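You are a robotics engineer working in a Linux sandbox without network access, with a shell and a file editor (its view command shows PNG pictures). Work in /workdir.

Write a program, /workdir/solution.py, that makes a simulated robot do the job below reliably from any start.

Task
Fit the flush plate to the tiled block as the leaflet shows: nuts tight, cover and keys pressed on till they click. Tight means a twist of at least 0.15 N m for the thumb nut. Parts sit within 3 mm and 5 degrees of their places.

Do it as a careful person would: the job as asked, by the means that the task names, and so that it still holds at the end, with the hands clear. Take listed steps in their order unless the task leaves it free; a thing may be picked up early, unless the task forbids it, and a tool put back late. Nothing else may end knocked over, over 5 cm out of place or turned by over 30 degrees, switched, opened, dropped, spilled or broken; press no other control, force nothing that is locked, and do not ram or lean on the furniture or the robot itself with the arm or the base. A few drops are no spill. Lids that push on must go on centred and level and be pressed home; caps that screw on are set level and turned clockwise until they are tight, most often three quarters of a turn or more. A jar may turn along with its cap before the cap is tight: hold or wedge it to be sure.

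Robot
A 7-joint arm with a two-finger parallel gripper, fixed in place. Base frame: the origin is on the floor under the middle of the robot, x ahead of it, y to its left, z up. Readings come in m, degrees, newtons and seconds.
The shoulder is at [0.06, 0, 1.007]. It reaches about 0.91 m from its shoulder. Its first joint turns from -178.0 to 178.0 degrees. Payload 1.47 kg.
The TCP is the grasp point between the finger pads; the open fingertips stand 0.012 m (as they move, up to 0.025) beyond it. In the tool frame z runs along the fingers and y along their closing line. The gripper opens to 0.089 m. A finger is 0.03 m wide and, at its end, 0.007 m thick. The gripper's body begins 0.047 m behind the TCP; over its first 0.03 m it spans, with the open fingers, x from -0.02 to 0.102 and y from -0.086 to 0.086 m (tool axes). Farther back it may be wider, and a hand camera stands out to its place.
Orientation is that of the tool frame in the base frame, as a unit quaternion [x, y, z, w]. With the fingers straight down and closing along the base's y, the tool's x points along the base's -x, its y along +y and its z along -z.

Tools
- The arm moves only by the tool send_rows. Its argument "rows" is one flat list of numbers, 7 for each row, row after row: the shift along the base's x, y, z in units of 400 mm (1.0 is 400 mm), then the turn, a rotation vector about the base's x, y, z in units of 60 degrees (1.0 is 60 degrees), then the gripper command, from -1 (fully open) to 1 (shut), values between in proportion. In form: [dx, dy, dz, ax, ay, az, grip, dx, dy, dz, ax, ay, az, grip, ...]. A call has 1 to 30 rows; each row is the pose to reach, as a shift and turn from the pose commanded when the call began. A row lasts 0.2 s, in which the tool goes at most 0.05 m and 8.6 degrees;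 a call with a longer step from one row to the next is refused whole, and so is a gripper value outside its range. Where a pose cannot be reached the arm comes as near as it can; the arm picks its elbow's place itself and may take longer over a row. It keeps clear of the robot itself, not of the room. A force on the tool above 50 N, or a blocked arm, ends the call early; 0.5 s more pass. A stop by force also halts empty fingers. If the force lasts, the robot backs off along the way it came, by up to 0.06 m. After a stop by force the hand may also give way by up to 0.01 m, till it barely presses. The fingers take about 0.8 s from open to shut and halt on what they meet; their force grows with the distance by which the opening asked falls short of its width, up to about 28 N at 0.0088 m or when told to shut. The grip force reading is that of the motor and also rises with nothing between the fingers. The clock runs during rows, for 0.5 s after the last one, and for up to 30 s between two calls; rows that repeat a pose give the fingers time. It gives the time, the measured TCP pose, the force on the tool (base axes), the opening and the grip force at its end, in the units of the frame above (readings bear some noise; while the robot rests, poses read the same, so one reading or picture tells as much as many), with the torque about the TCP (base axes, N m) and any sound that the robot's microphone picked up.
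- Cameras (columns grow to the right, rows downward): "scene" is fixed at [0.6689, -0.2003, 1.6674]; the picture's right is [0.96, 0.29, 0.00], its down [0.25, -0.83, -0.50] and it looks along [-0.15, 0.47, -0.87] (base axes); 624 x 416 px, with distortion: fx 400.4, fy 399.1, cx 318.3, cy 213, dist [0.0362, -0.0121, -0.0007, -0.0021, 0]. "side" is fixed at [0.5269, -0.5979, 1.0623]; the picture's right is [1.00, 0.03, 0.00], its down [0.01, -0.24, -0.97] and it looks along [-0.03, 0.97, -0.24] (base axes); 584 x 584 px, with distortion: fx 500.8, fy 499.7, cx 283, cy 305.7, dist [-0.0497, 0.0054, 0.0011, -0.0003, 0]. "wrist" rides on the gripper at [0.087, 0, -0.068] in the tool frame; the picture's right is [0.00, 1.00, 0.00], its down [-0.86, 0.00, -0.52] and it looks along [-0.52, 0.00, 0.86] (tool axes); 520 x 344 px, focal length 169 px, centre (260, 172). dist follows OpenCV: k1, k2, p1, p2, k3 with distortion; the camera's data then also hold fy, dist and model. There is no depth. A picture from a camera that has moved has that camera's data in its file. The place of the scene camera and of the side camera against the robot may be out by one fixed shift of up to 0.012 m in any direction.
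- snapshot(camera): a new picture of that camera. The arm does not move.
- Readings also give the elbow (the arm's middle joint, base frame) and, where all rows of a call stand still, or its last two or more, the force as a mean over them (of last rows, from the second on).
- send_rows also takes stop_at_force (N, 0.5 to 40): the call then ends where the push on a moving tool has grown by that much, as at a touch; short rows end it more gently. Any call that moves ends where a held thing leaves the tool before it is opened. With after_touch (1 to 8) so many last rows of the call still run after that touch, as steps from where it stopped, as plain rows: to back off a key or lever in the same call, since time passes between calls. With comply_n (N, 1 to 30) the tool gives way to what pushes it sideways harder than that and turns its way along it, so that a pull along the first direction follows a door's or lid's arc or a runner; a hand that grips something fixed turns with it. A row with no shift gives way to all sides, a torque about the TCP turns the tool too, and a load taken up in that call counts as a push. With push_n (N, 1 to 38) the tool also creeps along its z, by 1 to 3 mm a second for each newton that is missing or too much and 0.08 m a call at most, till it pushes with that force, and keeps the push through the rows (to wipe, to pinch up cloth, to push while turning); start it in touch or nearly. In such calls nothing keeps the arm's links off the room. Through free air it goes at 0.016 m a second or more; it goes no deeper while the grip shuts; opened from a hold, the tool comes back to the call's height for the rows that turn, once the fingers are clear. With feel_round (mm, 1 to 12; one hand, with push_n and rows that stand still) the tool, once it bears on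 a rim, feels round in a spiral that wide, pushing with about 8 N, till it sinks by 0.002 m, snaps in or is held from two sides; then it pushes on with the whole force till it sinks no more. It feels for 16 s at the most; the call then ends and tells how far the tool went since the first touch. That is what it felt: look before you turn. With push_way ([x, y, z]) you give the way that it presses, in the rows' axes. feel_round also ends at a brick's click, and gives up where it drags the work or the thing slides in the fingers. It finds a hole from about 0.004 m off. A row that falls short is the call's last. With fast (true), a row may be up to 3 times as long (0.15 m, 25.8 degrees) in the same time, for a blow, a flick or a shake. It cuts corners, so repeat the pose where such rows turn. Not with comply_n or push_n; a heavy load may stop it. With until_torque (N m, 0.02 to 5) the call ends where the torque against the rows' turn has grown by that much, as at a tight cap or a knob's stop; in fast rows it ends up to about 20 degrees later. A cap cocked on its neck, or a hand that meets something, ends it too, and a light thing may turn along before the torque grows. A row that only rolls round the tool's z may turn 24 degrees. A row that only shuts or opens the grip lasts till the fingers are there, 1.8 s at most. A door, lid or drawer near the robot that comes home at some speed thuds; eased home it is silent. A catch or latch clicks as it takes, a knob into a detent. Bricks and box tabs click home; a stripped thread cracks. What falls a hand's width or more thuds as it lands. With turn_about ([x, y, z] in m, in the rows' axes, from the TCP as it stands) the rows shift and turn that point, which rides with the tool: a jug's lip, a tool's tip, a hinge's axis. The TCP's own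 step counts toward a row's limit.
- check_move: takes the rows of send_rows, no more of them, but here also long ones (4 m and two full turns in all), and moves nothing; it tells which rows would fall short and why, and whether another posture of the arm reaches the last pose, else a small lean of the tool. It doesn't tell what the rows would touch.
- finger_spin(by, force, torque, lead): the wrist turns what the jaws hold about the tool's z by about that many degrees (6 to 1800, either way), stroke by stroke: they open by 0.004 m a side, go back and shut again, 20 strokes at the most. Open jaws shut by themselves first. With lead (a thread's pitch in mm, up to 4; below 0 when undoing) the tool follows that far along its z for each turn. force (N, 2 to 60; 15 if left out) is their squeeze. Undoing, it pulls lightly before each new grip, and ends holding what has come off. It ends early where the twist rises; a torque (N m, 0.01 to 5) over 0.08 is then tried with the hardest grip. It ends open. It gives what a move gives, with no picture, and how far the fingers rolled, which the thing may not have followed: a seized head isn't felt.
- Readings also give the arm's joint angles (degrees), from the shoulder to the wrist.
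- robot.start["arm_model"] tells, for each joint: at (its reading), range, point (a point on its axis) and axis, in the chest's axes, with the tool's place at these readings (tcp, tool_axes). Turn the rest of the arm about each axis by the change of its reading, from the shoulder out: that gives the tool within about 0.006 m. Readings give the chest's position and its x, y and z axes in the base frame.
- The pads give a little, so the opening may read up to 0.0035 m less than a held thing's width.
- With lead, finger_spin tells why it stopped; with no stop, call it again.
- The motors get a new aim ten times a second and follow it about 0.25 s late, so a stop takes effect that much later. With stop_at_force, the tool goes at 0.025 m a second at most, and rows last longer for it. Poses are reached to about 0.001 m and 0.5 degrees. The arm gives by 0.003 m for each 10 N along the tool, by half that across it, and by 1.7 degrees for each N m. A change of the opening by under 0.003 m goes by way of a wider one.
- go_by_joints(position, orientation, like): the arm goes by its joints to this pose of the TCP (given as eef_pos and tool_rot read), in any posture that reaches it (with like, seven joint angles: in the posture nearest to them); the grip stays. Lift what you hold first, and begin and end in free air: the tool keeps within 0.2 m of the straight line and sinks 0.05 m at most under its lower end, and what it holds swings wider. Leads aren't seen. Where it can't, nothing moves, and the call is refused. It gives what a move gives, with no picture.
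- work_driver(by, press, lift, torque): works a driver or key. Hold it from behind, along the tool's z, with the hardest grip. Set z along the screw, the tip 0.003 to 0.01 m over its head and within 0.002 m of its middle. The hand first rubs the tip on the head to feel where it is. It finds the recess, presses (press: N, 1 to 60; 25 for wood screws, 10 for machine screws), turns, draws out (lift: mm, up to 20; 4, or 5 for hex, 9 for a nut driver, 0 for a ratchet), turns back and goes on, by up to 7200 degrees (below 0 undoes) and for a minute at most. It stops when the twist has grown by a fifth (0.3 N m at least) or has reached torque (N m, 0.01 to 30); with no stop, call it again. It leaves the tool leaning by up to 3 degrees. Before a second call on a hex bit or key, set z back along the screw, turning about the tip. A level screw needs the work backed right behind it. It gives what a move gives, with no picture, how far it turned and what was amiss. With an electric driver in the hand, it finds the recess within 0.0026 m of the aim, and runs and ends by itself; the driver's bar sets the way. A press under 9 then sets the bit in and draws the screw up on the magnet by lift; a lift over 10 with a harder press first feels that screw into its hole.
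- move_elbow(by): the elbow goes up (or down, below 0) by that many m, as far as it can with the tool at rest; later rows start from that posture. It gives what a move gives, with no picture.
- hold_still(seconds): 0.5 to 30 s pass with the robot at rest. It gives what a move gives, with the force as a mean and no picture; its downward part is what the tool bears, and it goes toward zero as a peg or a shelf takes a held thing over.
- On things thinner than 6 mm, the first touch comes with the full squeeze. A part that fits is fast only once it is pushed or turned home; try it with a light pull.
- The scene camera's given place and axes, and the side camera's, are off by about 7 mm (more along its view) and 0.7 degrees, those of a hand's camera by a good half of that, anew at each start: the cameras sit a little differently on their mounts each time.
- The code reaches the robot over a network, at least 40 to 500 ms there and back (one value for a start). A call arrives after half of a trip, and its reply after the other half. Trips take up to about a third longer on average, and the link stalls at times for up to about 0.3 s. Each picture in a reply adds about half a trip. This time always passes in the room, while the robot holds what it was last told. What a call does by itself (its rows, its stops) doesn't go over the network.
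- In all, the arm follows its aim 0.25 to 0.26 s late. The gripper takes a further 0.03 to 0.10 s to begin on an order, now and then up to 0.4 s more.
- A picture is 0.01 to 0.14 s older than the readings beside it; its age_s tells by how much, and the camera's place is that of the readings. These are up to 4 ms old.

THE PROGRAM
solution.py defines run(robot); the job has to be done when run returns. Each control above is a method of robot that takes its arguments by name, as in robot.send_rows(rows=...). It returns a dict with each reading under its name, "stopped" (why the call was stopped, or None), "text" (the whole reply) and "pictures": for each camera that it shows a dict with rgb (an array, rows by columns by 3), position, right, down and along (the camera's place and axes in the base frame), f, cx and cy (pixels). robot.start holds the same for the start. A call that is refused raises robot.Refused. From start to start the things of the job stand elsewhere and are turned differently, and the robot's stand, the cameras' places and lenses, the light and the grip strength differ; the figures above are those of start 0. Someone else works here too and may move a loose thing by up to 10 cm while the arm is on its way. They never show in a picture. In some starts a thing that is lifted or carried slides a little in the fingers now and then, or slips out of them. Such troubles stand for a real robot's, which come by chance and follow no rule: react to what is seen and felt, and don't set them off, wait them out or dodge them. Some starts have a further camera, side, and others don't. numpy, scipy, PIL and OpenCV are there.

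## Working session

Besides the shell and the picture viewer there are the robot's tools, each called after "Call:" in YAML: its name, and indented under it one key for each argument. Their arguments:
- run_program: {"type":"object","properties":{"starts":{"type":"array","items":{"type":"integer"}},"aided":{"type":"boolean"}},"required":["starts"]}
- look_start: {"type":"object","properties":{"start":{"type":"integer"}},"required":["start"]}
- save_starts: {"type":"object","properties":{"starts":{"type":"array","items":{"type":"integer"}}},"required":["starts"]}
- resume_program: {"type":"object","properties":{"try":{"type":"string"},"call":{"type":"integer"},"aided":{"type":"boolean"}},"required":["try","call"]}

Start 0 reads:
time_s: 0.0
eef_pos: [0.4612, 0.0402, 1.0611]
tool_rot: [0.0, 1.0, 0.0, 0.0]
force: [0.2, -0.1, 0.1]
torque: [0.01, -0.01, 0.04]
width: 0.0888
grasp_force: 0.1
joint angles: [78.8, -32.8, -56.2, 115.4, -26.9, 85.0, -150.1]
elbow: [0.0789, -0.1398, 1.2677]
chest position: [0.0, -0.0001, 1.007]
chest axes: [[1.0, 0.0, 0.0], [0.0, 1.0, 0.0], [0.0, 0.0, 1.0]]
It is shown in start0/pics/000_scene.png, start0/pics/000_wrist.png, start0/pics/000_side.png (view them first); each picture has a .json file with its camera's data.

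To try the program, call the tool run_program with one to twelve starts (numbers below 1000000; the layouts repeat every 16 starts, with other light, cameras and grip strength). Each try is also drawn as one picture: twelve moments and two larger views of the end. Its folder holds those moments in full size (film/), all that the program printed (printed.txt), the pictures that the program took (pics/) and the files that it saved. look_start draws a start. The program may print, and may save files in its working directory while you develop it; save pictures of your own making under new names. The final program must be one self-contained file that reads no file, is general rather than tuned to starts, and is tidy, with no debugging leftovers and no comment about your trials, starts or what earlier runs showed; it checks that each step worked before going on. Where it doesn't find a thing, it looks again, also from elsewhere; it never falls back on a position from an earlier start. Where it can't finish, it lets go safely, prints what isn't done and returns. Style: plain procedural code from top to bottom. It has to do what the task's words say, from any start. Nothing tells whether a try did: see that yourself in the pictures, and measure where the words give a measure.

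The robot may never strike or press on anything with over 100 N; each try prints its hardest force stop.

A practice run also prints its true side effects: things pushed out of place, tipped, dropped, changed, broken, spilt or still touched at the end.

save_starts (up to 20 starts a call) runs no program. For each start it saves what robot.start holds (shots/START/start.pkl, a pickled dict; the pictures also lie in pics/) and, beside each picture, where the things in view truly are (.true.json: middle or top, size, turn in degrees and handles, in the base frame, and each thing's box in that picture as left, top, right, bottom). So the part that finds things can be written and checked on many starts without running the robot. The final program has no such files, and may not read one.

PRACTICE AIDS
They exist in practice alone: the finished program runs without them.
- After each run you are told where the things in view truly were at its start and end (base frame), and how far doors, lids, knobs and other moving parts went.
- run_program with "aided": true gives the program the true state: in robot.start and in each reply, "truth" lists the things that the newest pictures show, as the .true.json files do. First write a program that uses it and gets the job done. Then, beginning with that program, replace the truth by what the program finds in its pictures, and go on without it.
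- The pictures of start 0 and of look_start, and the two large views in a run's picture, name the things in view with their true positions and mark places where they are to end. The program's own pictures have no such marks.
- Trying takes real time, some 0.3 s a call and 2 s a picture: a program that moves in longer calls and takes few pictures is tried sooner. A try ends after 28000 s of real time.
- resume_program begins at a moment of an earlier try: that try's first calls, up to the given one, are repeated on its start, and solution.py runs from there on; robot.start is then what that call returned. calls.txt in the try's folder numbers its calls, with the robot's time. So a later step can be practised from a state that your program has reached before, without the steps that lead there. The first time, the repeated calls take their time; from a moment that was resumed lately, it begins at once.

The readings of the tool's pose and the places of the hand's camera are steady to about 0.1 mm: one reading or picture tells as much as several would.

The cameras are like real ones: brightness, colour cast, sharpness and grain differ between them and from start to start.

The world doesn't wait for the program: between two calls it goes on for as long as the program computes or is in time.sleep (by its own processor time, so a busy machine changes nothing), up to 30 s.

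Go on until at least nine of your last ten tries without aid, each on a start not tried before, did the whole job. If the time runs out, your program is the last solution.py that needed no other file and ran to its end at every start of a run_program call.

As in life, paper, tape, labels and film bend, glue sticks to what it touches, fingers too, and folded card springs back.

```bash
cd /workdir; ls -laR . | head -50; cat start0/pics/*.json; nproc; free -g; python3 -c "import cv2, numpy, scipy; print(cv2.__version__, numpy.__version__, scipy.__version__)"
```

```text
.:
total 16
drwxr-xr-x  4 agent agent 4096 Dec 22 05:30 .
drwxr-xr-x 22 root  root  4096 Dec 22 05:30 ..
drwxr-xr-x  2 agent agent 4096 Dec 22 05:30 pics
drwxr-xr-x  3 agent agent 4096 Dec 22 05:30 start0

./pics:
total 8
drwxr-xr-x 2 agent agent 4096 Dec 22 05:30 .
drwxr-xr-x 4 agent agent 4096 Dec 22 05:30 ..

./start0:
total 12
drwxr-xr-x 3 agent agent 4096 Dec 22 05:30 .
drwxr-xr-x 4 agent agent 4096 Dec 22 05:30 ..
drwxr-xr-x 2 agent agent 4096 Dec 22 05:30 pics

./start0/pics:
total 1104
drwxr-xr-x 2 agent agent   4096 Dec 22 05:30 .
drwxr-xr-x 3 agent agent   4096 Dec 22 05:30 ..
-rw-r--r-- 1 agent agent    276 Jan  1  1970 000_scene.json
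-rw-r--r-- 1 agent agent 378148 Jan  1  1970 000_scene.png
-rw-r--r-- 1 agent agent    274 Jan  1  1970 000_side.json
-rw-r--r-- 1 agent agent 441188 Jan  1  1970 000_side.png
-rw-r--r-- 1 agent agent    197 Jan  1  1970 000_wrist.json
-rw-r--r-- 1 agent agent 286713 Jan  1  1970 000_wrist.png
{"position": [0.6689, -0.2003, 1.6674], "right": [0.9561, 0.2929, 0.0], "down": [0.2542, -0.83, -0.4965], "along": [-0.1454, 0.4747, -0.8681], "f": 400.4, "cx": 318.3, "cy": 213.0, "fy": 399.1, "dist": [0.0362, -0.0121, -0.0007, -0.0021, 0], "model": "radial", "age_s": 0.047}{"position": [0.5269, -0.5979, 1.0623], "right": [0.9996, 0.0289, 0.0], "down": [0.007, -0.2419, -0.9703], "along": [-0.028, 0.9699, -0.242], "f": 500.8, "cx": 283.0, "cy": 305.7, "fy": 499.7, "dist": [-0.0497, 0.0054, 0.0011, -0.0003, 0], "model": "radial", "age_s": 0.029}{"position": [0.3745, 0.0405, 1.1289], "right": [0.0011, 1.0, -0.0001], "down": [0.8555, -0.0009, 0.5177], "along": [0.5177, -0.0006, -0.8555], "f": 169.4, "cx": 260.0, "cy": 172.0, "age_s": 0.034}2
               total        used        free      shared  buff/cache   available
Mem:               3           0           3           0           0           3
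Swap:              0           0           0
4.12.0 2.3.5 1.16.1
```

View /workdir/start0/pics/000_scene.png

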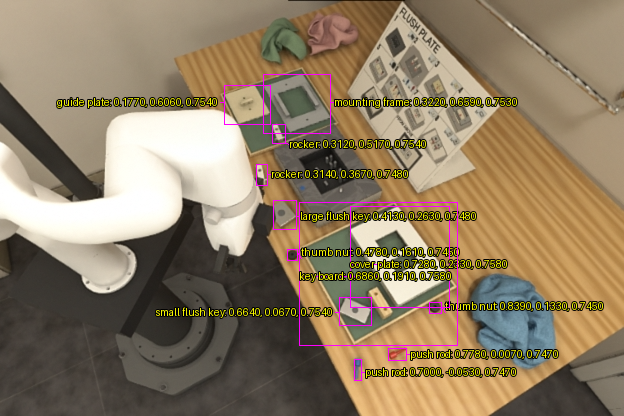

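View /workdir/start0/pics/000_wrist.png

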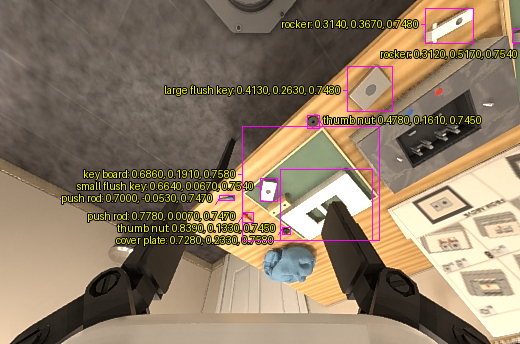

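View /workdir/start0/pics/000_side.png

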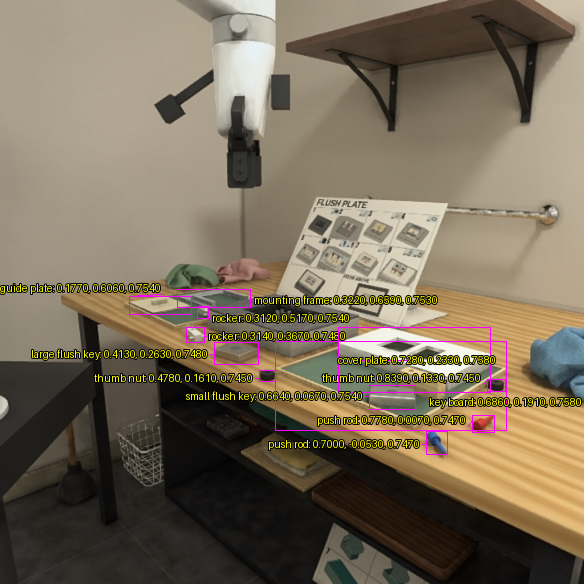

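Call:
save_starts:
  starts: [0,1,2,3,4,5,6,7,8,9,10,11,12,13,14,15]

```text
shots/0: start.pkl, pics/000_scene.true.json, pics/000_wrist.true.json, pics/000_side.true.json
shots/1: start.pkl, pics/000_scene.true.json, pics/000_wrist.true.json, pics/000_side.true.json
shots/2: start.pkl, pics/000_scene.true.json, pics/000_wrist.true.json, pics/000_side.true.json
shots/3: start.pkl, pics/000_scene.true.json, pics/000_wrist.true.json, pics/000_side.true.json
shots/4: start.pkl, pics/000_scene.true.json, pics/000_wrist.true.json, pics/000_side.true.json
shots/5: start.pkl, pics/000_scene.true.json, pics/000_wrist.true.json, pics/000_side.true.json
shots/6: start.pkl, pics/000_scene.true.json, pics/000_wrist.true.json, pics/000_side.true.json
shots/7: start.pkl, pics/000_scene.true.json, pics/000_wrist.true.json, pics/000_side.true.json
shots/8: start.pkl, pics/000_scene.true.json, pics/000_wrist.true.json, pics/000_side.true.json
shots/9: start.pkl, pics/000_scene.true.json, pics/000_wrist.true.json, pics/000_side.true.json
shots/10: start.pkl, pics/000_scene.true.json, pics/000_wrist.true.json, pics/000_side.true.json
shots/11: start.pkl, pics/000_scene.true.json, pics/000_wrist.true.json, pics/000_side.true.json
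shots/12: start.pkl, pics/000_scene.true.json, pics/000_wrist.true.json, pics/000_side.true.json
shots/13: start.pkl, pics/000_scene.true.json, pics/000_wrist.true.json, pics/000_side.true.json
shots/14: start.pkl, pics/000_scene.true.json, pics/000_wrist.true.json, pics/000_side.true.json
shots/15: start.pkl, pics/000_scene.true.json, pics/000_wrist.true.json, pics/000_side.true.json
```

```bash
cd /workdir; ls -R shots/0; cat shots/0/pics/000_scene.true.json; echo; python3 -c "
import pickle
d=pickle.load(open('shots/0/start.pkl','rb'))
for k,v in d.items():
    if k=='pictures':
        for c,p in v.items(): print(c,{a:(b if a!='rgb' else b.shape) for a,b in p.items()})
    else: print(k,':',v)
"
```

```text
shots/0:
pics
start.pkl

shots/0/pics:
000_scene.json
000_scene.png
000_scene.true.json
000_side.json
000_side.png
000_side.true.json
000_wrist.json
000_wrist.png
000_wrist.true.json
{"time_s": 0.0, "things": [{"name": "rocker", "centre": [0.312, 0.517, 0.754], "size": [0.03, 0.059, 0.016], "yaw": -143.0, "tilt": 0, "foot_top_z": [0.746, 0.762], "box": [272, 124, 285, 143]}, {"name": "push rod", "centre": [0.778, 0.007, 0.747], "size": [0.014, 0.014, 0.042], "yaw": -49.0, "tilt": 91, "foot_top_z": [0.739, 0.755], "box": [388, 348, 406, 360]}, {"name": "rocker", "centre": [0.314, 0.367, 0.748], "size": [0.03, 0.059, 0.016], "yaw": -150.0, "tilt": 0, "foot_top_z": [0.74, 0.756], "box": [256, 164, 267, 185]}, {"name": "push rod", "centre": [0.7, -0.053, 0.747], "size": [0.014, 0.014, 0.042], "yaw": -172.0, "tilt": 91, "foot_top_z": [0.739, 0.755], "box": [354, 359, 361, 380]}, {"name": "guide plate", "centre": [0.177, 0.606, 0.754], "size": [0.134, 0.102, 0.016], "yaw": -48.0, "tilt": 0, "foot_top_z": [0.746, 0.762], "box": [224, 85, 270, 124]}, {"name": "mounting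 frame", "centre": [0.322, 0.659, 0.753], "size": [0.211, 0.136, 0.015], "yaw": -48.0, "tilt": 0, "foot_top_z": [0.746, 0.761], "box": [263, 74, 330, 133]}, {"name": "thumb nut", "centre": [0.839, 0.133, 0.745], "size": [0.024, 0.024, 0.011], "yaw": -125.0, "tilt": 0, "foot_top_z": [0.74, 0.751], "box": [429, 302, 441, 313]}, {"name": "thumb nut", "centre": [0.478, 0.161, 0.745], "size": [0.024, 0.024, 0.011], "yaw": -78.0, "tilt": 0, "foot_top_z": [0.74, 0.751], "box": [287, 249, 297, 260]}, {"name": "cover plate", "centre": [0.728, 0.233, 0.758], "size": [0.22, 0.145, 0.024], "yaw": -45.0, "tilt": 0, "foot_top_z": [0.746, 0.77], "box": [350, 206, 449, 307]}, {"name": "large flush key", "centre": [0.413, 0.263, 0.748], "size": [0.051, 0.064, 0.016], "yaw": -126.0, "tilt": 0, "foot_top_z": [0.74, 0.756], "box": [273, 200, 296, 229]}, {"name": "small flush key", "centre": [0.664, 0.067, 0.754], "size": [0.037, 0.064, 0.016], "yaw": 81.0, "tilt": 0, "foot_top_z": [0.746, 0.762], "box": [339, 297, 371, 325]}, {"name": "key board", "centre": [0.686, 0.191, 0.758], "size": [0.27, 0.285, 0.036], "yaw": -45.0, "tilt": 0, "foot_top_z": [0.74, 0.776], "box": [299, 202, 457, 345]}]}
stopped : None
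text : time_s: 0.0
eef_pos: [0.4612, 0.0402, 1.0611]
tool_rot: [0.0, 1.0, 0.0, 0.0]
force: [0.2, -0.1, 0.1]
torque: [0.01, -0.01, 0.04]
width: 0.0888
grasp_force: 0.1
joint angles: [78.8, -32.8, -56.2, 115.4, -26.9, 85.0, -150.1]
elbow: [0.0789, -0.1398, 1.2677]
chest position: [0.0, -0.0001, 1.007]
chest axes: [[1.0, 0.0, 0.0], [0.0, 1.0, 0.0], [0.0, 0.0, 1.0]]
time_s : 0.0
eef_pos : [0.4612, 0.0402, 1.0611]
tool_rot : [0.0, 1.0, 0.0, 0.0]
force : [0.2, -0.1, 0.1]
torque : [0.01, -0.01, 0.04]
width : 0.0888
grasp_force : 0.1
joint angles : [78.8, -32.8, -56.2, 115.4, -26.9, 85.0, -150.1]
elbow : [0.0789, -0.1398, 1.2677]
chest position : [0.0, -0.0001, 1.007]
chest axes : [[1.0, 0.0, 0.0], [0.0, 1.0, 0.0], [0.0, 0.0, 1.0]]
scene {'position': array([ 0.6689, -0.2003,  1.6674]), 'right': array([0.9561, 0.2929, 0.    ]), 'down': array([ 0.2542, -0.83  , -0.4965]), 'along': array([-0.1454,  0.4747, -0.8681]), 'f': 400.4, 'cx': 318.3, 'cy': 213.0, 'fy': 399.1, 'dist': array([ 0.0362, -0.0121, -0.0007, -0.0021,  0.    ]), 'model': 'radial', 'age_s': 0.047, 'rgb': (416, 624, 3)}
wrist {'position': array([0.3745, 0.0405, 1.1289]), 'right': array([ 1.1e-03,  1.0e+00, -1.0e-04]), 'down': array([ 0.8555, -0.0009,  0.5177]), 'along': array([ 5.177e-01, -6.000e-04, -8.555e-01]), 'f': 169.4, 'cx': 260.0, 'cy': 172.0, 'age_s': 0.034, 'rgb': (344, 520, 3)}
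side {'position': array([ 0.5269, -0.5979,  1.0623]), 'right': array([0.9996, 0.0289, 0.    ]), 'down': array([ 0.007 , -0.2419, -0.9703]), 'along': array([-0.028 ,  0.9699, -0.242 ]), 'f': 500.8, 'cx': 283.0, 'cy': 305.7, 'fy': 499.7, 'dist': array([-0.0497,  0.0054,  0.0011, -0.0003,  0.    ]), 'model': 'radial', 'age_s': 0.029, 'rgb': (584, 584, 3)}
arm_model : {'at': [78.78, -32.85, -56.2, 115.41, -26.9, 84.95, -150.12], 'range': [[-175.0, 175.0], [-116.0, 118.0], [-175.0, 175.0], [-3.0, 181.0], [-175.0, 175.0], [-95.0, 178.0], [-175.0, 175.0]], 'point': [[0.06, 0.0, 0.0], [0.06, 0.0, 0.0], [0.0291, -0.1559, 0.2462], [0.0766, -0.1403, 0.262], [0.3952, 0.0023, 0.3007], [0.3952, 0.0023, 0.3007], [0.4611, 0.0402, 0.2037]], 'axis': [[0.0, 0.0, 1.0], [-0.9809, 0.1947, 0.0], [-0.1056, -0.532, 0.8401], [-0.4098, 0.793, 0.4507], [0.8637, 0.4963, -0.0879], [-0.4982, 0.8671, 0.0], [0.0, 0.0, -1.0]], 'slides': [False, False, False, False, False, False, False], 'tcp': [0.4611, 0.0402, 0.0539], 'tool_axes': [[-1.0, 0.0001, 0.0], [0.0001, 1.0, 0.0], [0.0, 0.0, -1.0]]}
```

```bash
cd /workdir; python3 -c "
import pickle,cv2,numpy as np
ims=[];ws=[];ss=[]
for s in range(16):
    d=pickle.load(open(f'shots/{s}/start.pkl','rb'))
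    print(s,d['eef_pos'],d['tool_rot'],d['chest position'],d['joint angles'],[(c,p['rgb'].shape,np.round(p['position'],2).tolist(),p['f']) for c,p in d['pictures'].items()])
    im=d['pictures']['scene']['rgb'][:,:,::-1]
    ims.append(cv2.resize(im,(624,416)))
for k in range(4):
    cv2.imwrite(f'/tmp/sc{k}.png',np.vstack([np.hstack(ims[4*k:4*k+2]),np.hstack(ims[4*k+2:4*k+4])]))
d=pickle.load(open(f'shots/0/start.pkl','rb'))
im=d['pictures']['side']['rgb'][:,:,::-1]
cv2.imwrite('/tmp/a.png',cv2.resize(im[190:340,260:460],None,fx=6,fy=6,interpolation=cv2.INTER_CUBIC))
"
```

```text
0 [0.4612, 0.0402, 1.0611] [0.0, 1.0, 0.0, 0.0] [0.0, -0.0001, 1.007] [78.8, -32.8, -56.2, 115.4, -26.9, 85.0, -150.1] [('scene', (416, 624, 3), [0.67, -0.2, 1.67], 400.4), ('wrist', (344, 520, 3), [0.37, 0.04, 1.13], 169.4), ('side', (584, 584, 3), [0.53, -0.6, 1.06], 500.8)]
1 [0.4368, 0.1061, 1.0627] [0.0, 1.0, 0.0, 0.0] [-0.0, -0.0, 1.0068] [89.4, -36.9, -54.6, 116.9, -29.3, 87.0, -137.3] [('scene', (416, 624, 3), [0.01, -0.78, 1.57], 460.3), ('wrist', (344, 520, 3), [0.35, 0.11, 1.13], 169.4), ('side', (584, 584, 3), [0.13, 0.7, 1.32], 629.4)]
2 [0.0436, 0.4461, 1.0736] [0.0, 1.0, 0.0, 0.0] [-0.0, -0.0002, 1.0069] [91.5, -6.4, 0.6, 106.5, 0.1, 79.9, -87.9] [('scene', (416, 624, 3), [0.53, -0.64, 1.68], 564.1), ('wrist', (344, 520, 3), [-0.04, 0.45, 1.14], 169.4), ('side', (584, 584, 3), [-0.5, 0.52, 1.24], 571.3)]
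3 [0.1279, 0.442, 1.0544] [0.0, 1.0, 0.0, 0.0] [0.0, -0.0001, 1.0071] [81.0, -6.3, 0.2, 109.5, 0.0, 76.8, -98.8] [('scene', (416, 624, 3), [0.84, -0.28, 1.53], 393.8), ('wrist', (344, 520, 3), [0.04, 0.44, 1.12], 169.4), ('side', (584, 584, 3), [0.8, -0.88, 1.24], 748.3)]
4 [0.2426, 0.2958, 1.0434] [0.0, 1.0, 0.0, 0.0] [-0.0, 0.0001, 1.007] [57.8, -25.6, 0.4, 129.0, 0.2, 76.7, -121.9] [('scene', (416, 624, 3), [0.62, -0.55, 1.94], 564.1), ('wrist', (344, 520, 3), [0.16, 0.3, 1.11], 169.4), ('side', (584, 584, 3), [0.75, -0.62, 1.22], 549.0)]
5 [0.2916, 0.3318, 1.0185] [0.0, 1.0, 0.0, 0.0] [0.0, 0.0001, 1.0069] [54.9, -14.1, 0.2, 123.1, 0.0, 70.9, -124.9] [('scene', (416, 624, 3), [0.55, -0.87, 1.65], 564.1), ('wrist', (344, 520, 3), [0.21, 0.33, 1.09], 169.4), ('side', (584, 584, 3), [1.13, -0.77, 1.36], 769.1)]
6 [0.4422, 0.2993, 1.0498] [0.0, 1.0, 0.0, 0.0] [-0.0, -0.0001, 1.007] [36.8, 1.1, 1.3, 102.0, 0.0, 76.9, -141.9] [('scene', (416, 624, 3), [0.43, -0.51, 1.47], 504.9), ('wrist', (344, 520, 3), [0.36, 0.3, 1.12], 169.4), ('side', (584, 584, 3), [0.92, -0.52, 1.13], 537.9)]
7 [0.4165, 0.2015, 1.0433] [0.0, 1.0, 0.0, 0.0] [0.0001, -0.0002, 1.0069] [65.1, -16.1, -31.3, 118.4, -8.5, 75.6, -143.0] [('scene', (416, 624, 3), [0.75, -0.57, 1.4], 455.5), ('wrist', (344, 520, 3), [0.33, 0.2, 1.11], 169.4), ('side', (584, 584, 3), [1.24, -1.27, 1.28], 769.1)]
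8 [0.367, 0.3718, 1.012] [0.0, 1.0, 0.0, 0.0] [0.0001, 0.0, 1.007] [48.6, 1.0, 1.8, 108.3, 0.0, 70.7, -129.6] [('scene', (416, 624, 3), [0.07, -0.49, 1.59], 487.2), ('wrist', (344, 520, 3), [0.28, 0.37, 1.08], 169.4), ('side', (584, 584, 3), [-0.32, -0.93, 1.23], 769.1)]
9 [0.4118, 0.0087, 1.08] [0.0, 1.0, 0.0, 0.0] [-0.0001, -0.0001, 1.0071] [-81.5, -54.3, 49.7, 118.7, 39.0, 100.4, 141.3] [('scene', (416, 624, 3), [-0.14, 0.75, 1.52], 407.1), ('wrist', (344, 520, 3), [0.32, 0.01, 1.15], 169.4), ('side', (584, 584, 3), [0.57, -1.01, 1.21], 769.1)]
10 [0.3242, 0.1616, 1.0869] [0.0, 1.0, 0.0, 0.0] [0.0, 0.0001, 1.0071] [55.0, -34.5, -16.6, 126.7, -9.3, 86.7, -138.2] [('scene', (416, 624, 3), [0.8, -0.58, 1.42], 434.9), ('wrist', (344, 520, 3), [0.24, 0.16, 1.15], 169.4), ('side', (584, 584, 3), [-0.4, 0.56, 1.22], 553.0)]
11 [0.415, 0.2044, 1.0349] [0.0, 1.0, 0.0, 0.0] [0.0001, 0.0001, 1.0069] [65.2, -15.9, -31.2, 119.7, -8.5, 74.2, -142.7] [('scene', (416, 624, 3), [0.68, -0.88, 1.57], 564.1), ('wrist', (344, 520, 3), [0.33, 0.2, 1.1], 169.4), ('side', (584, 584, 3), [-0.46, 0.58, 1.17], 610.1)]
12 [0.4341, -0.0874, 1.0965] [0.0, 1.0, 0.001, 0.001] [0.0, -0.0, 1.0069] [-94.6, -43.4, 53.7, 111.5, 34.0, 96.3, 134.4] [('scene', (416, 624, 3), [-0.21, 0.78, 1.46], 406.7), ('wrist', (344, 520, 3), [0.35, -0.09, 1.16], 169.4), ('side', (584, 584, 3), [0.52, -0.64, 1.18], 607.7)]
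13 [0.2943, 0.3837, 1.0118] [0.0, 1.0, 0.0, 0.0] [0.0001, 0.0002, 1.007] [57.8, -5.3, 0.8, 115.4, 0.1, 69.9, -121.4] [('scene', (416, 624, 3), [0.71, -0.39, 1.56], 445.6), ('wrist', (344, 520, 3), [0.21, 0.38, 1.08], 169.4), ('side', (584, 584, 3), [0.61, -1.0, 1.15], 726.5)]
14 [0.4568, -0.0744, 1.0001] [0.0, 1.0, 0.0, 0.0] [-0.0, 0.0001, 1.0069] [-39.3, -15.5, 25.9, 125.8, 7.2, 68.3, 163.1] [('scene', (416, 624, 3), [0.04, -1.17, 1.76], 564.1), ('wrist', (344, 520, 3), [0.37, -0.07, 1.07], 169.4), ('side', (584, 584, 3), [0.27, -1.14, 1.21], 558.7)]
15 [0.4507, -0.1036, 1.0951] [0.0, 1.0, 0.0, 0.0] [-0.0, 0.0001, 1.007] [-41.9, -15.6, 22.9, 110.7, 6.1, 83.8, 159.6] [('scene', (416, 624, 3), [-0.29, 0.51, 1.53], 403.2), ('wrist', (344, 520, 3), [0.36, -0.1, 1.16], 169.4), ('side', (584, 584, 3), [0.77, -0.68, 1.15], 624.6)]
```

View /tmp/sc0.png

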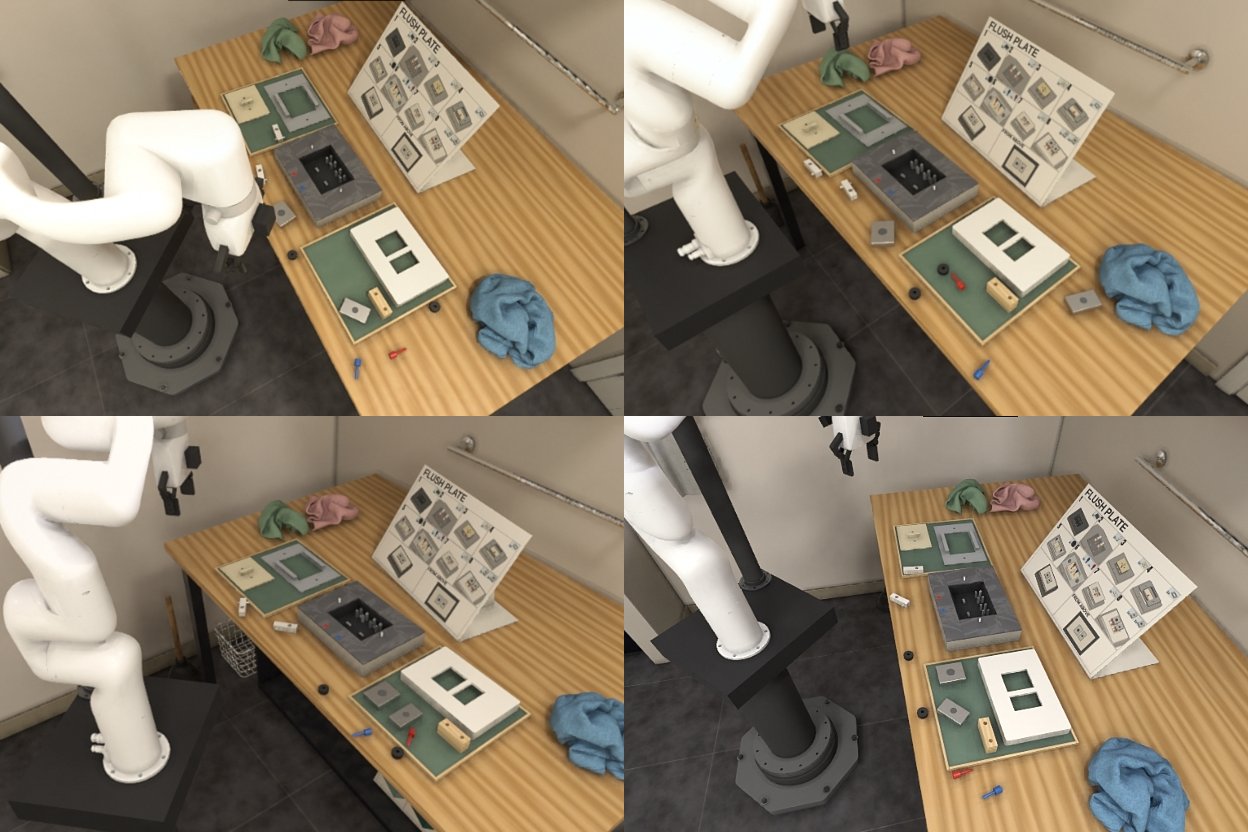

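View /tmp/a.png

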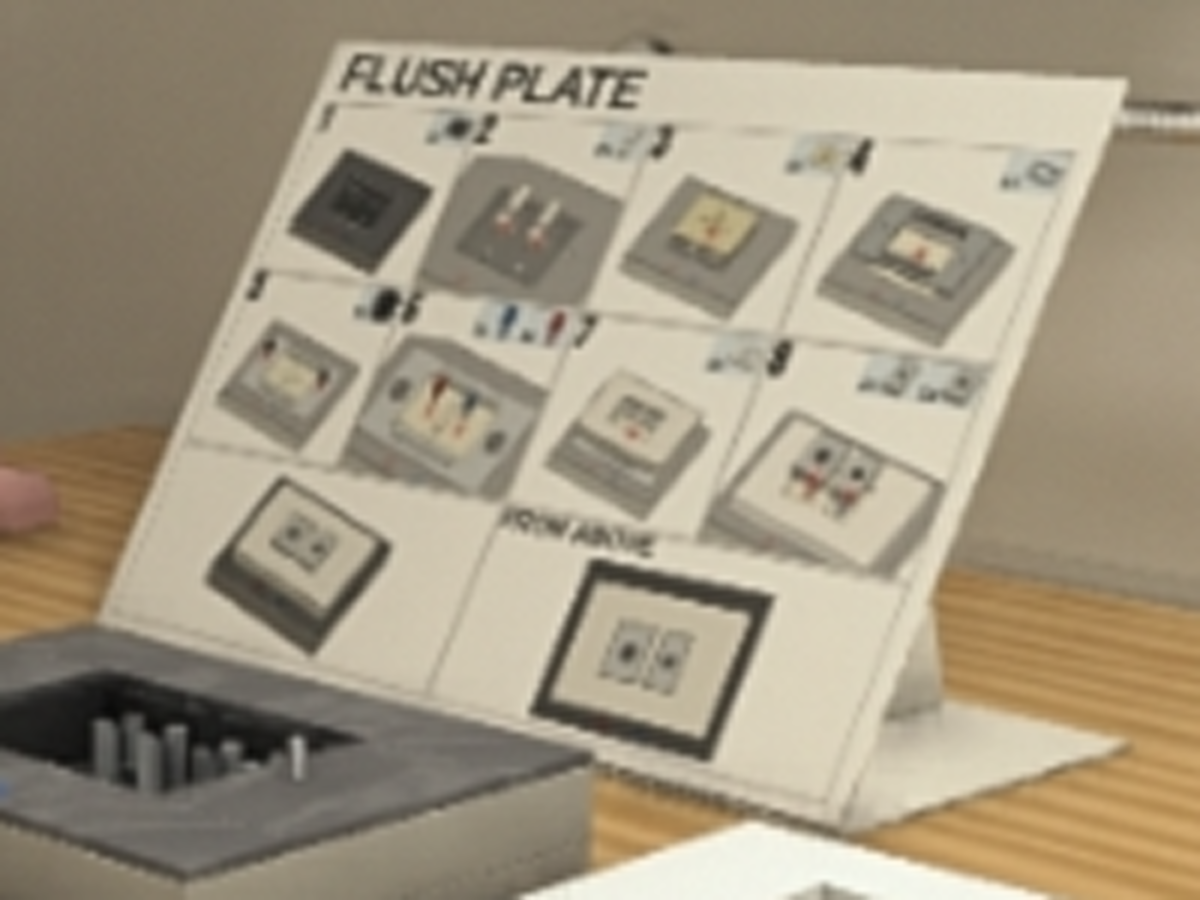

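View /tmp/sc1.png

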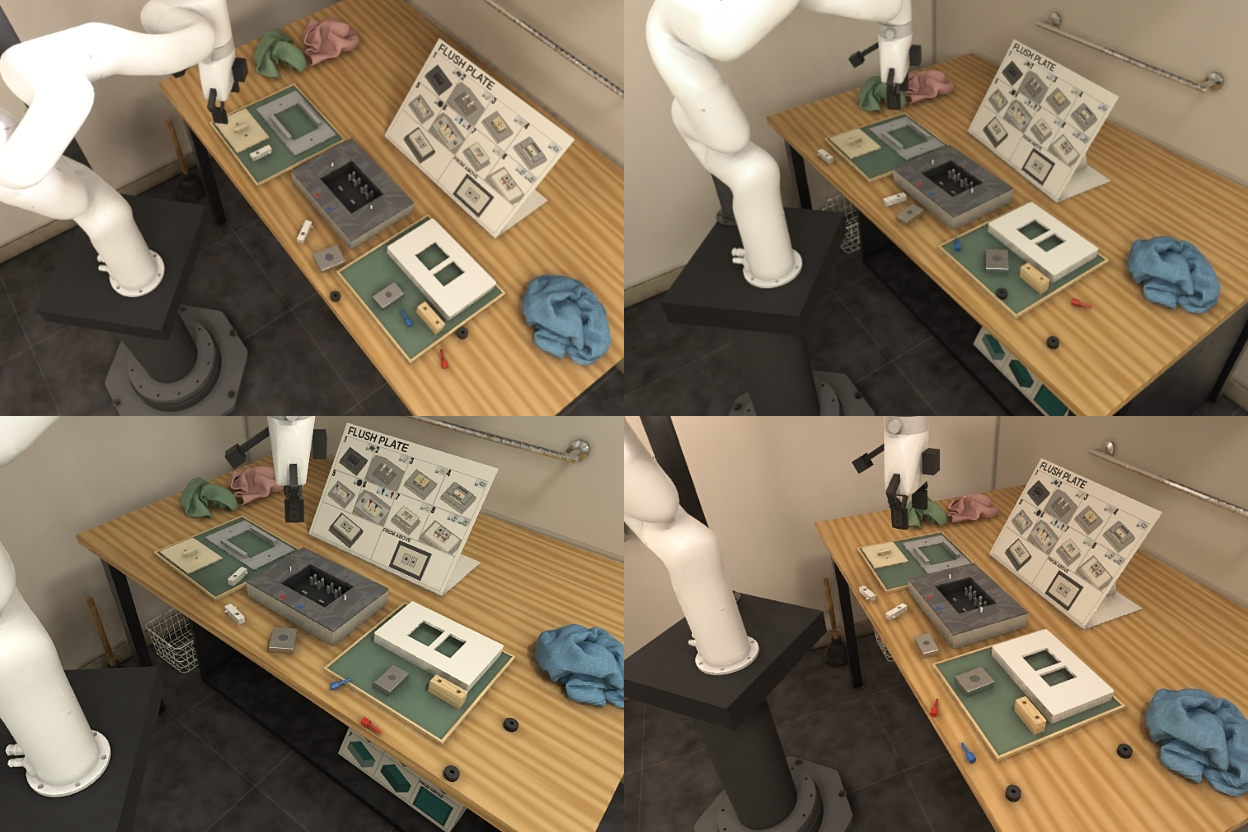

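View /tmp/sc2.png

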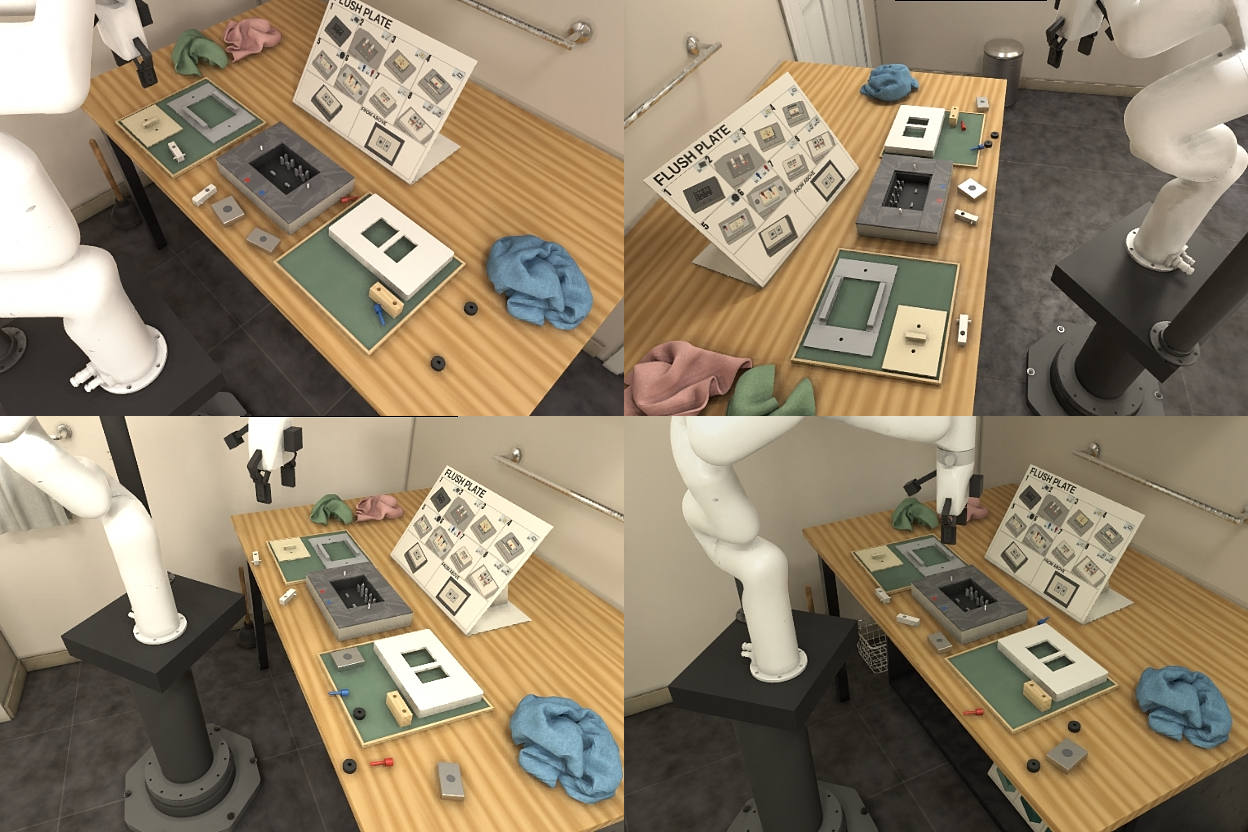

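View /tmp/sc3.png

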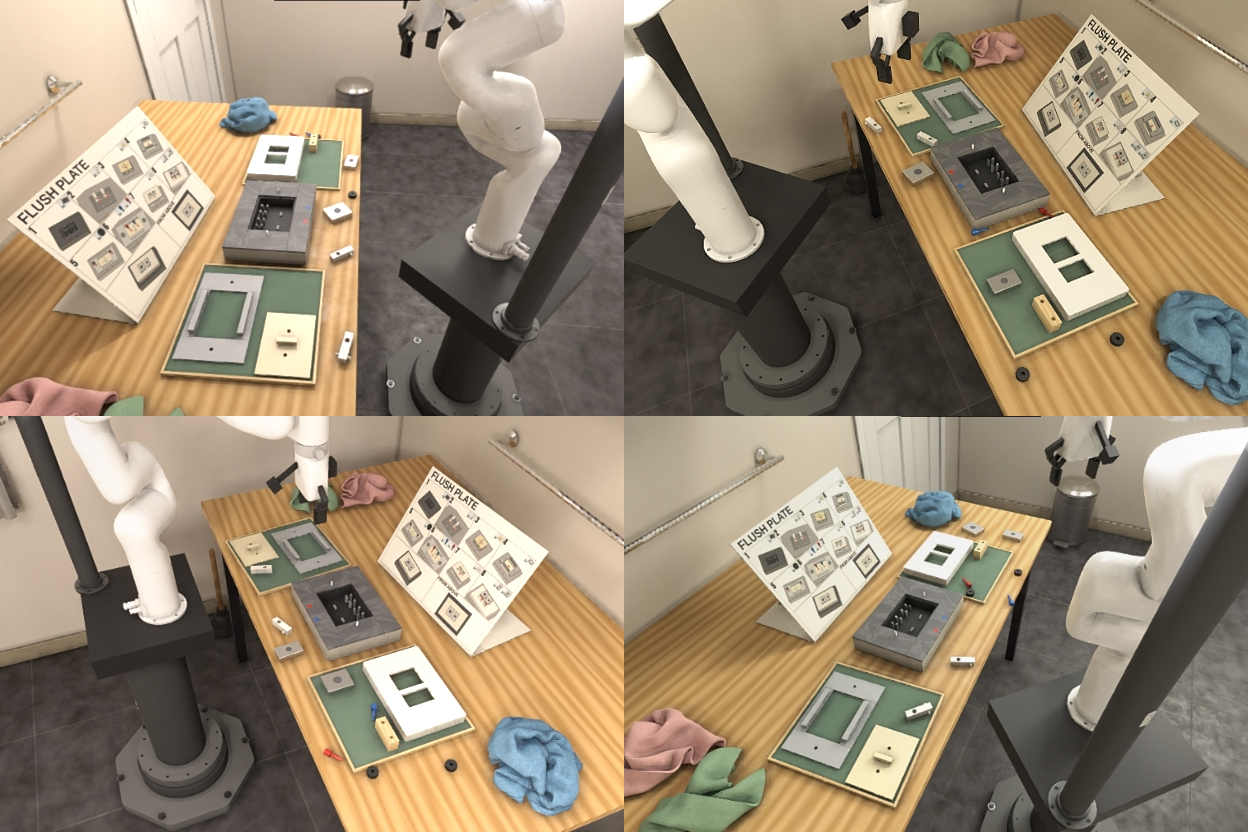

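Call:
look_start:
  start: 6

```text
time_s: 0.0
eef_pos: [0.4422, 0.2993, 1.0498]
tool_rot: [0.0, 1.0, 0.0, 0.0]
force: [0.4, 0.3, -0.9]
torque: [-0.02, -0.04, 0.05]
width: 0.0886
grasp_force: 0.1
joint angles: [36.8, 1.1, 1.3, 102.0, 0.0, 76.9, -141.9]
elbow: [0.1072, 0.0343, 1.2999]
chest position: [-0.0, -0.0001, 1.007]
chest axes: [[1.0, 0.0, 0.0], [0.0, 1.0, 0.0], [0.0, 0.0, 1.0]]
pictures: runs/002_start6/pics/000_scene.png, runs/002_start6/pics/000_wrist.png, runs/002_start6/pics/000_side.png
```

```bash
cd /workdir; python3 -c "
import json,numpy as np
for s in range(16):
    T={}
    for c in ['scene','side','wrist']:
        for t in json.load(open(f'shots/{s}/pics/000_{c}.true.json'))['things']:
            T[(t['name'],tuple(t['centre']))]=t
    kb=[t for t in T.values() if t['name']=='key board']
    print('start',s, kb[0]['centre'],kb[0]['yaw']) if kb else print('start',s)
    if not kb: 
        kb=[t for t in T.values() if t['name']=='cover plate']
    a=np.radians(kb[0]['yaw']);R=np.array([[np.cos(a),-np.sin(a)],[np.sin(a),np.cos(a)]])
    for k,t in sorted(T.items()):
        p=R.T@(np.array(t['centre'][:2])-kb[0]['centre'][:2])
        print('   %-16s'%t['name'],t['centre'],'r=%.2f'%np.hypot(t['centre'][0]-.06,t['centre'][1]),np.round(p*1000),(t['yaw']-kb[0]['yaw']+180)%360-180,t['tilt'],t['size'] if s==0 else '',[k for k in t if k not in('name','centre','size','yaw','tilt','foot_top_z','box')] or '')
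" | head -120
```

```text
start 0 [0.686, 0.191, 0.758] -45.0
   cover plate      [0.728, 0.233, 0.758] r=0.71 [-0. 59.] 0.0 0 [0.22, 0.145, 0.024] 
   guide plate      [0.177, 0.606, 0.754] r=0.62 [-653.  -66.] -3.0 0 [0.134, 0.102, 0.016] 
   key board        [0.686, 0.191, 0.758] r=0.65 [0. 0.] 0.0 0 [0.27, 0.285, 0.036] 
   large flush key  [0.413, 0.263, 0.748] r=0.44 [-244. -142.] -81.0 0 [0.051, 0.064, 0.016] 
   mounting frame   [0.322, 0.659, 0.753] r=0.71 [-588.   74.] -3.0 0 [0.211, 0.136, 0.015] 
   push rod         [0.7, -0.053, 0.747] r=0.64 [ 182. -163.] -127.0 91 [0.014, 0.014, 0.042] 
   push rod         [0.778, 0.007, 0.747] r=0.72 [195. -65.] -4.0 91 [0.014, 0.014, 0.042] 
   rocker           [0.312, 0.517, 0.754] r=0.58 [-495.  -34.] -98.0 0 [0.03, 0.059, 0.016] 
   rocker           [0.314, 0.367, 0.748] r=0.45 [-387. -139.] -105.0 0 [0.03, 0.059, 0.016] 
   small flush key  [0.664, 0.067, 0.754] r=0.61 [  72. -103.] 126.0 0 [0.037, 0.064, 0.016] 
   thumb nut        [0.478, 0.161, 0.745] r=0.45 [-126. -168.] -33.0 0 [0.024, 0.024, 0.011] 
   thumb nut        [0.839, 0.133, 0.745] r=0.79 [149.  67.] -80.0 0 [0.024, 0.024, 0.011] 
start 1
   cover plate      [0.53, -0.4, 0.758] r=0.62 [0. 0.] 0.0 0  
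   guide plate      [0.393, 0.24, 0.754] r=0.41 [-640. -137.] 2.0 0  
   large flush key  [0.334, -0.196, 0.748] r=0.34 [-204. -196.] 55.0 0  
   mounting frame   [0.538, 0.187, 0.753] r=0.51 [-587.    8.] 2.0 0  
   push rod         [0.297, -0.569, 0.747] r=0.62 [ 169. -233.] 11.0 91  
   push rod         [0.381, -0.4, 0.753] r=0.51 [  -0. -149.] 82.0 91  
   rocker           [0.319, 0.096, 0.748] r=0.28 [-496. -211.] -89.0 0  
   rocker           [0.349, -0.029, 0.748] r=0.29 [-371. -181.] 83.0 0  
   rocker board     [0.476, 0.185, 0.744] r=0.46 [-585.  -54.] 2.0 0  
   small flush key  [0.546, -0.594, 0.748] r=0.77 [194.  16.] -23.0 0  
   thumb nut        [0.297, -0.365, 0.745] r=0.44 [ -35. -233.] 117.0 0  
   thumb nut        [0.377, -0.359, 0.751] r=0.48 [ -41. -153.] 110.0 0  
   tiled block      [0.49, -0.105, 0.769] r=0.44 [-295.  -40.] 0.0 0  
start 2
   cover plate      [0.693, 0.269, 0.758] r=0.69 [0. 0.] 0.0 0  
   guide plate      [0.117, 0.645, 0.754] r=0.65 [-673. -141.] 0.0 0  
   large flush key  [0.528, 0.228, 0.754] r=0.52 [ -88. -146.] 0.0 0  
   mounting frame   [0.259, 0.704, 0.753] r=0.73 [-614.    1.] 0.0 0  
   push rod         [0.494, 0.122, 0.747] r=0.45 [ -37. -245.] 160.0 91  
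   push rod         [0.593, 0.12, 0.753] r=0.55 [  35. -176.] -146.0 91  
   rocker           [0.145, 0.494, 0.748] r=0.50 [-547. -228.] 55.0 0  
   rocker           [0.272, 0.431, 0.748] r=0.48 [-412. -183.] 131.0 0  
   rocker board     [0.215, 0.66, 0.744] r=0.68 [-614.  -62.] 0.0 0  
   small flush key  [0.582, 0.175, 0.754] r=0.55 [ -12. -145.] 0.0 0  
   thumb nut        [0.398, 0.234, 0.745] r=0.41 [-184. -233.] -139.0 0  
   thumb nut        [0.57, 0.084, 0.745] r=0.52 [  44. -218.] -22.0 0  
start 3
   cover plate      [0.728, 0.233, 0.758] r=0.71 [0. 0.] 0.0 0  
   guide plate      [0.161, 0.602, 0.754] r=0.61 [-662. -140.] -2.0 0  
   large flush key  [0.564, 0.193, 0.754] r=0.54 [ -88. -144.] 0.0 0  
   mounting frame   [0.305, 0.658, 0.753] r=0.70 [-600.    1.] -2.0 0  
   push rod         [0.71, 0.008, 0.747] r=0.65 [ 146. -172.] 5.0 91  
   push rod         [0.777, 0.004, 0.747] r=0.72 [ 197. -127.] -166.0 91  
   rocker           [0.264, 0.457, 0.754] r=0.50 [-486. -170.] 173.0 0  
   rocker           [0.306, 0.333, 0.748] r=0.41 [-369. -228.] -46.0 0  
   rocker board     [0.259, 0.615, 0.744] r=0.65 [-602.  -62.] -2.0 0  
   small flush key  [0.624, 0.109, 0.754] r=0.57 [  14. -161.] 132.0 0  
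   thumb nut        [0.442, 0.188, 0.745] r=0.43 [-170. -234.] -44.0 0  
   thumb nut        [0.565, 0.074, 0.745] r=0.51 [  -3. -228.] -73.0 0  
start 4
   cover plate      [0.764, 0.127, 0.758] r=0.72 [0. 0.] 0.0 0  
   guide plate      [0.191, 0.479, 0.754] r=0.50 [-654. -156.] -1.0 0  
   large flush key  [0.503, 0.11, 0.748] r=0.46 [-173. -197.] -11.0 0  
   mounting frame   [0.335, 0.536, 0.753] r=0.60 [-593.  -14.] -1.0 0  
   push rod         [0.696, -0.012, 0.753] r=0.64 [  50. -146.] 83.0 91  
   push rod         [0.785, -0.089, 0.747] r=0.73 [ 168. -138.] 59.0 91  
   rocker           [0.266, 0.402, 0.754] r=0.45 [-547. -158.] -1.0 0  
   rocker           [0.43, 0.176, 0.748] r=0.41 [-271. -202.] 34.0 0  
   rocker board     [0.29, 0.493, 0.744] r=0.54 [-594.  -76.] -1.0 0  
   small flush key  [0.653, 0.033, 0.754] r=0.59 [ -12. -145.] 0.0 0  
   thumb nut        [0.533, 0.017, 0.745] r=0.47 [ -86. -241.] -91.0 0  
   thumb nut        [0.823, -0.024, 0.745] r=0.76 [148. -65.] 88.0 0  
   tiled block      [0.527, 0.308, 0.769] r=0.56 [-296.  -40.] 0.0 0  
start 5
   cover plate      [0.654, 0.159, 0.758] r=0.61 [0. 0.] 0.0 0  
   flush plate leaflet [0.639, 0.553, 0.873] r=0.80 [-294.  263.] -6.0 0  
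   guide plate      [0.11, 0.535, 0.754] r=0.54 [-648. -130.] -1.0 0  
   large flush key  [0.555, 0.075, 0.754] r=0.50 [  -8. -130.] 50.0 0  
   mounting frame   [0.254, 0.589, 0.753] r=0.62 [-587.   11.] -1.0 0  
   push rod         [0.46, 0.124, 0.753] r=0.42 [-110. -164.] 58.0 91  
   push rod         [0.739, -0.025, 0.747] r=0.68 [191. -67.] -60.0 91  
   rocker           [0.045, 0.454, 0.748] r=0.45 [-635. -233.] 94.0 0  
   rocker           [0.281, 0.279, 0.748] r=0.36 [-345. -185.] 172.0 0  
   rocker board     [0.209, 0.547, 0.744] r=0.57 [-588.  -51.] -1.0 0  
   small flush key  [0.33, 0.221, 0.748] r=0.35 [-270. -190.] -167.0 0  
   thumb nut        [0.571, -0.022, 0.751] r=0.51 [  73. -185.] -111.0 0  
   thumb nut        [0.676, -0.133, 0.745] r=0.63 [ 225. -187.] -132.0 0  
   tiled block      [0.421, 0.343, 0.769] r=0.50 [-294.  -40.] 1.0 0  
start 6 [0.686, 0.191, 0.758] -45.0
   cover plate      [0.728, 0.233, 0.758] r=0.71 [-0. 59.] 0.0 0  
   guide plate      [0.18, 0.609, 0.754] r=0.62 [-653.  -62.] -5.0 0  
   key board        [0.686, 0.191, 0.758] r=0.65 [0. 0.] 0.0 0  
   large flush key  [0.412, 0.271, 0.748] r=0.44 [-250. -137.] -145.0 0  
   mounting frame   [0.327, 0.657, 0.753] r=0.71 [-583.   76.] -5.0 0  
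   push rod         [0.521, 0.141, 0.75] r=0.48 [ -81. -152.] -26.0 100  
   push rod         [0.566, 0.038, 0.747] r=0.51 [  23. -193.] -91.0 91  
   rocker           [0.306, 0.364, 0.748] r=0.44 [-391. -146.] 79.0 0  
   rocker           [0.306, 0.501, 0.754] r=0.56 [-488.  -49.] 14.0 0  
   small flush key  [0.617, 0.139, 0.754] r=0.57 [-12. -86.] 0.0 0  
   thumb nut        [0.681, -0.063, 0.745] r=0.62 [ 176. -183.] -84.0 0  
   thumb nut        [0.813, 0.029, 0.745] r=0.75 [204. -25.] -127.0 0  
   tiled block      [0.491, 0.414, 0.769] r=0.60 [-296.   20.] 0.0 0  
start 7 [0.686, 0.12, 0.758] -45.0
   cover plate      [0.728, 0.163, 0.758] r=0.69 [-1. 60.] 0.0 0  
   guide plate      [0.186, 0.524, 0.754] r=0.54 [-639.  -68.] -1.0 0  
   key board        [0.686, 0.12, 0.758] r=0.64 [0. 0.] 0.0 0  
   large flush key  [0.592, 0.087, 0.754] r=0.54 [-43. -90.] -178.0 0  
   mounting frame   [0.329, 0.581, 0.753] r=0.64 [-578.   74.] -1.0 0  
   push rod         [0.539, 0.003, 0.747] r=0.48 [ -21. -187.] 54.0 91  
   push rod         [0.627, -0.078, 0.747] r=0.57 [  98. -182.] 90.0 91  
   rocker           [0.235, 0.316, 0.748] r=0.36 [-457. -180.] -78.0 0  
   rocker           [0.34, 0.266, 0.748] r=0.39 [-348. -141.] -157.0 0  
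   small flush key  [0.457, 0.168, 0.748] r=0.43 [-196. -128.] 84.0 0  
   thumb nut        [0.719, -0.13, 0.745] r=0.67 [ 200. -153.] -85.0 0  
   thumb nut        [0.884, 0.016, 0.745] r=0.82 [214.  66.] 21.0 0  
   tiled block      [0.491, 0.343, 0.769] r=0.55 [-296.   20.] 0.0 0  
start 8
   cover plate      [0.575, -0.151, 0.758] r=0.54 [0. 0.] 0.0 0  
   guide plate      [0.41, 0.522, 0.754] r=0.63 [-673. -165.] 1.0 0  
   large flush key  [0.384, 0.155, 0.748] r=0.36 [-306. -191.] -100.0 0  
   mounting frame   [0.554, 0.465, 0.753] r=0.68 [-616.  -21.] 1.0 0  
   push rod         [0.442, -0.248, 0.753] r=0.46 [  97. -133.] -119.0 91  
   push rod         [0.608, -0.001, 0.747] r=0.55 [-150.   33.] 156.0 91  
   rocker           [0.373, 0.231, 0.748] r=0.39 [-382. -202.] -171.0 0  
   rocker           [0.401, 0.39, 0.754] r=0.52 [-541. -174.] -100.0 0  
   rocker board     [0.492, 0.465, 0.744] r=0.63 [-616.  -83.] 1.0 0  
```

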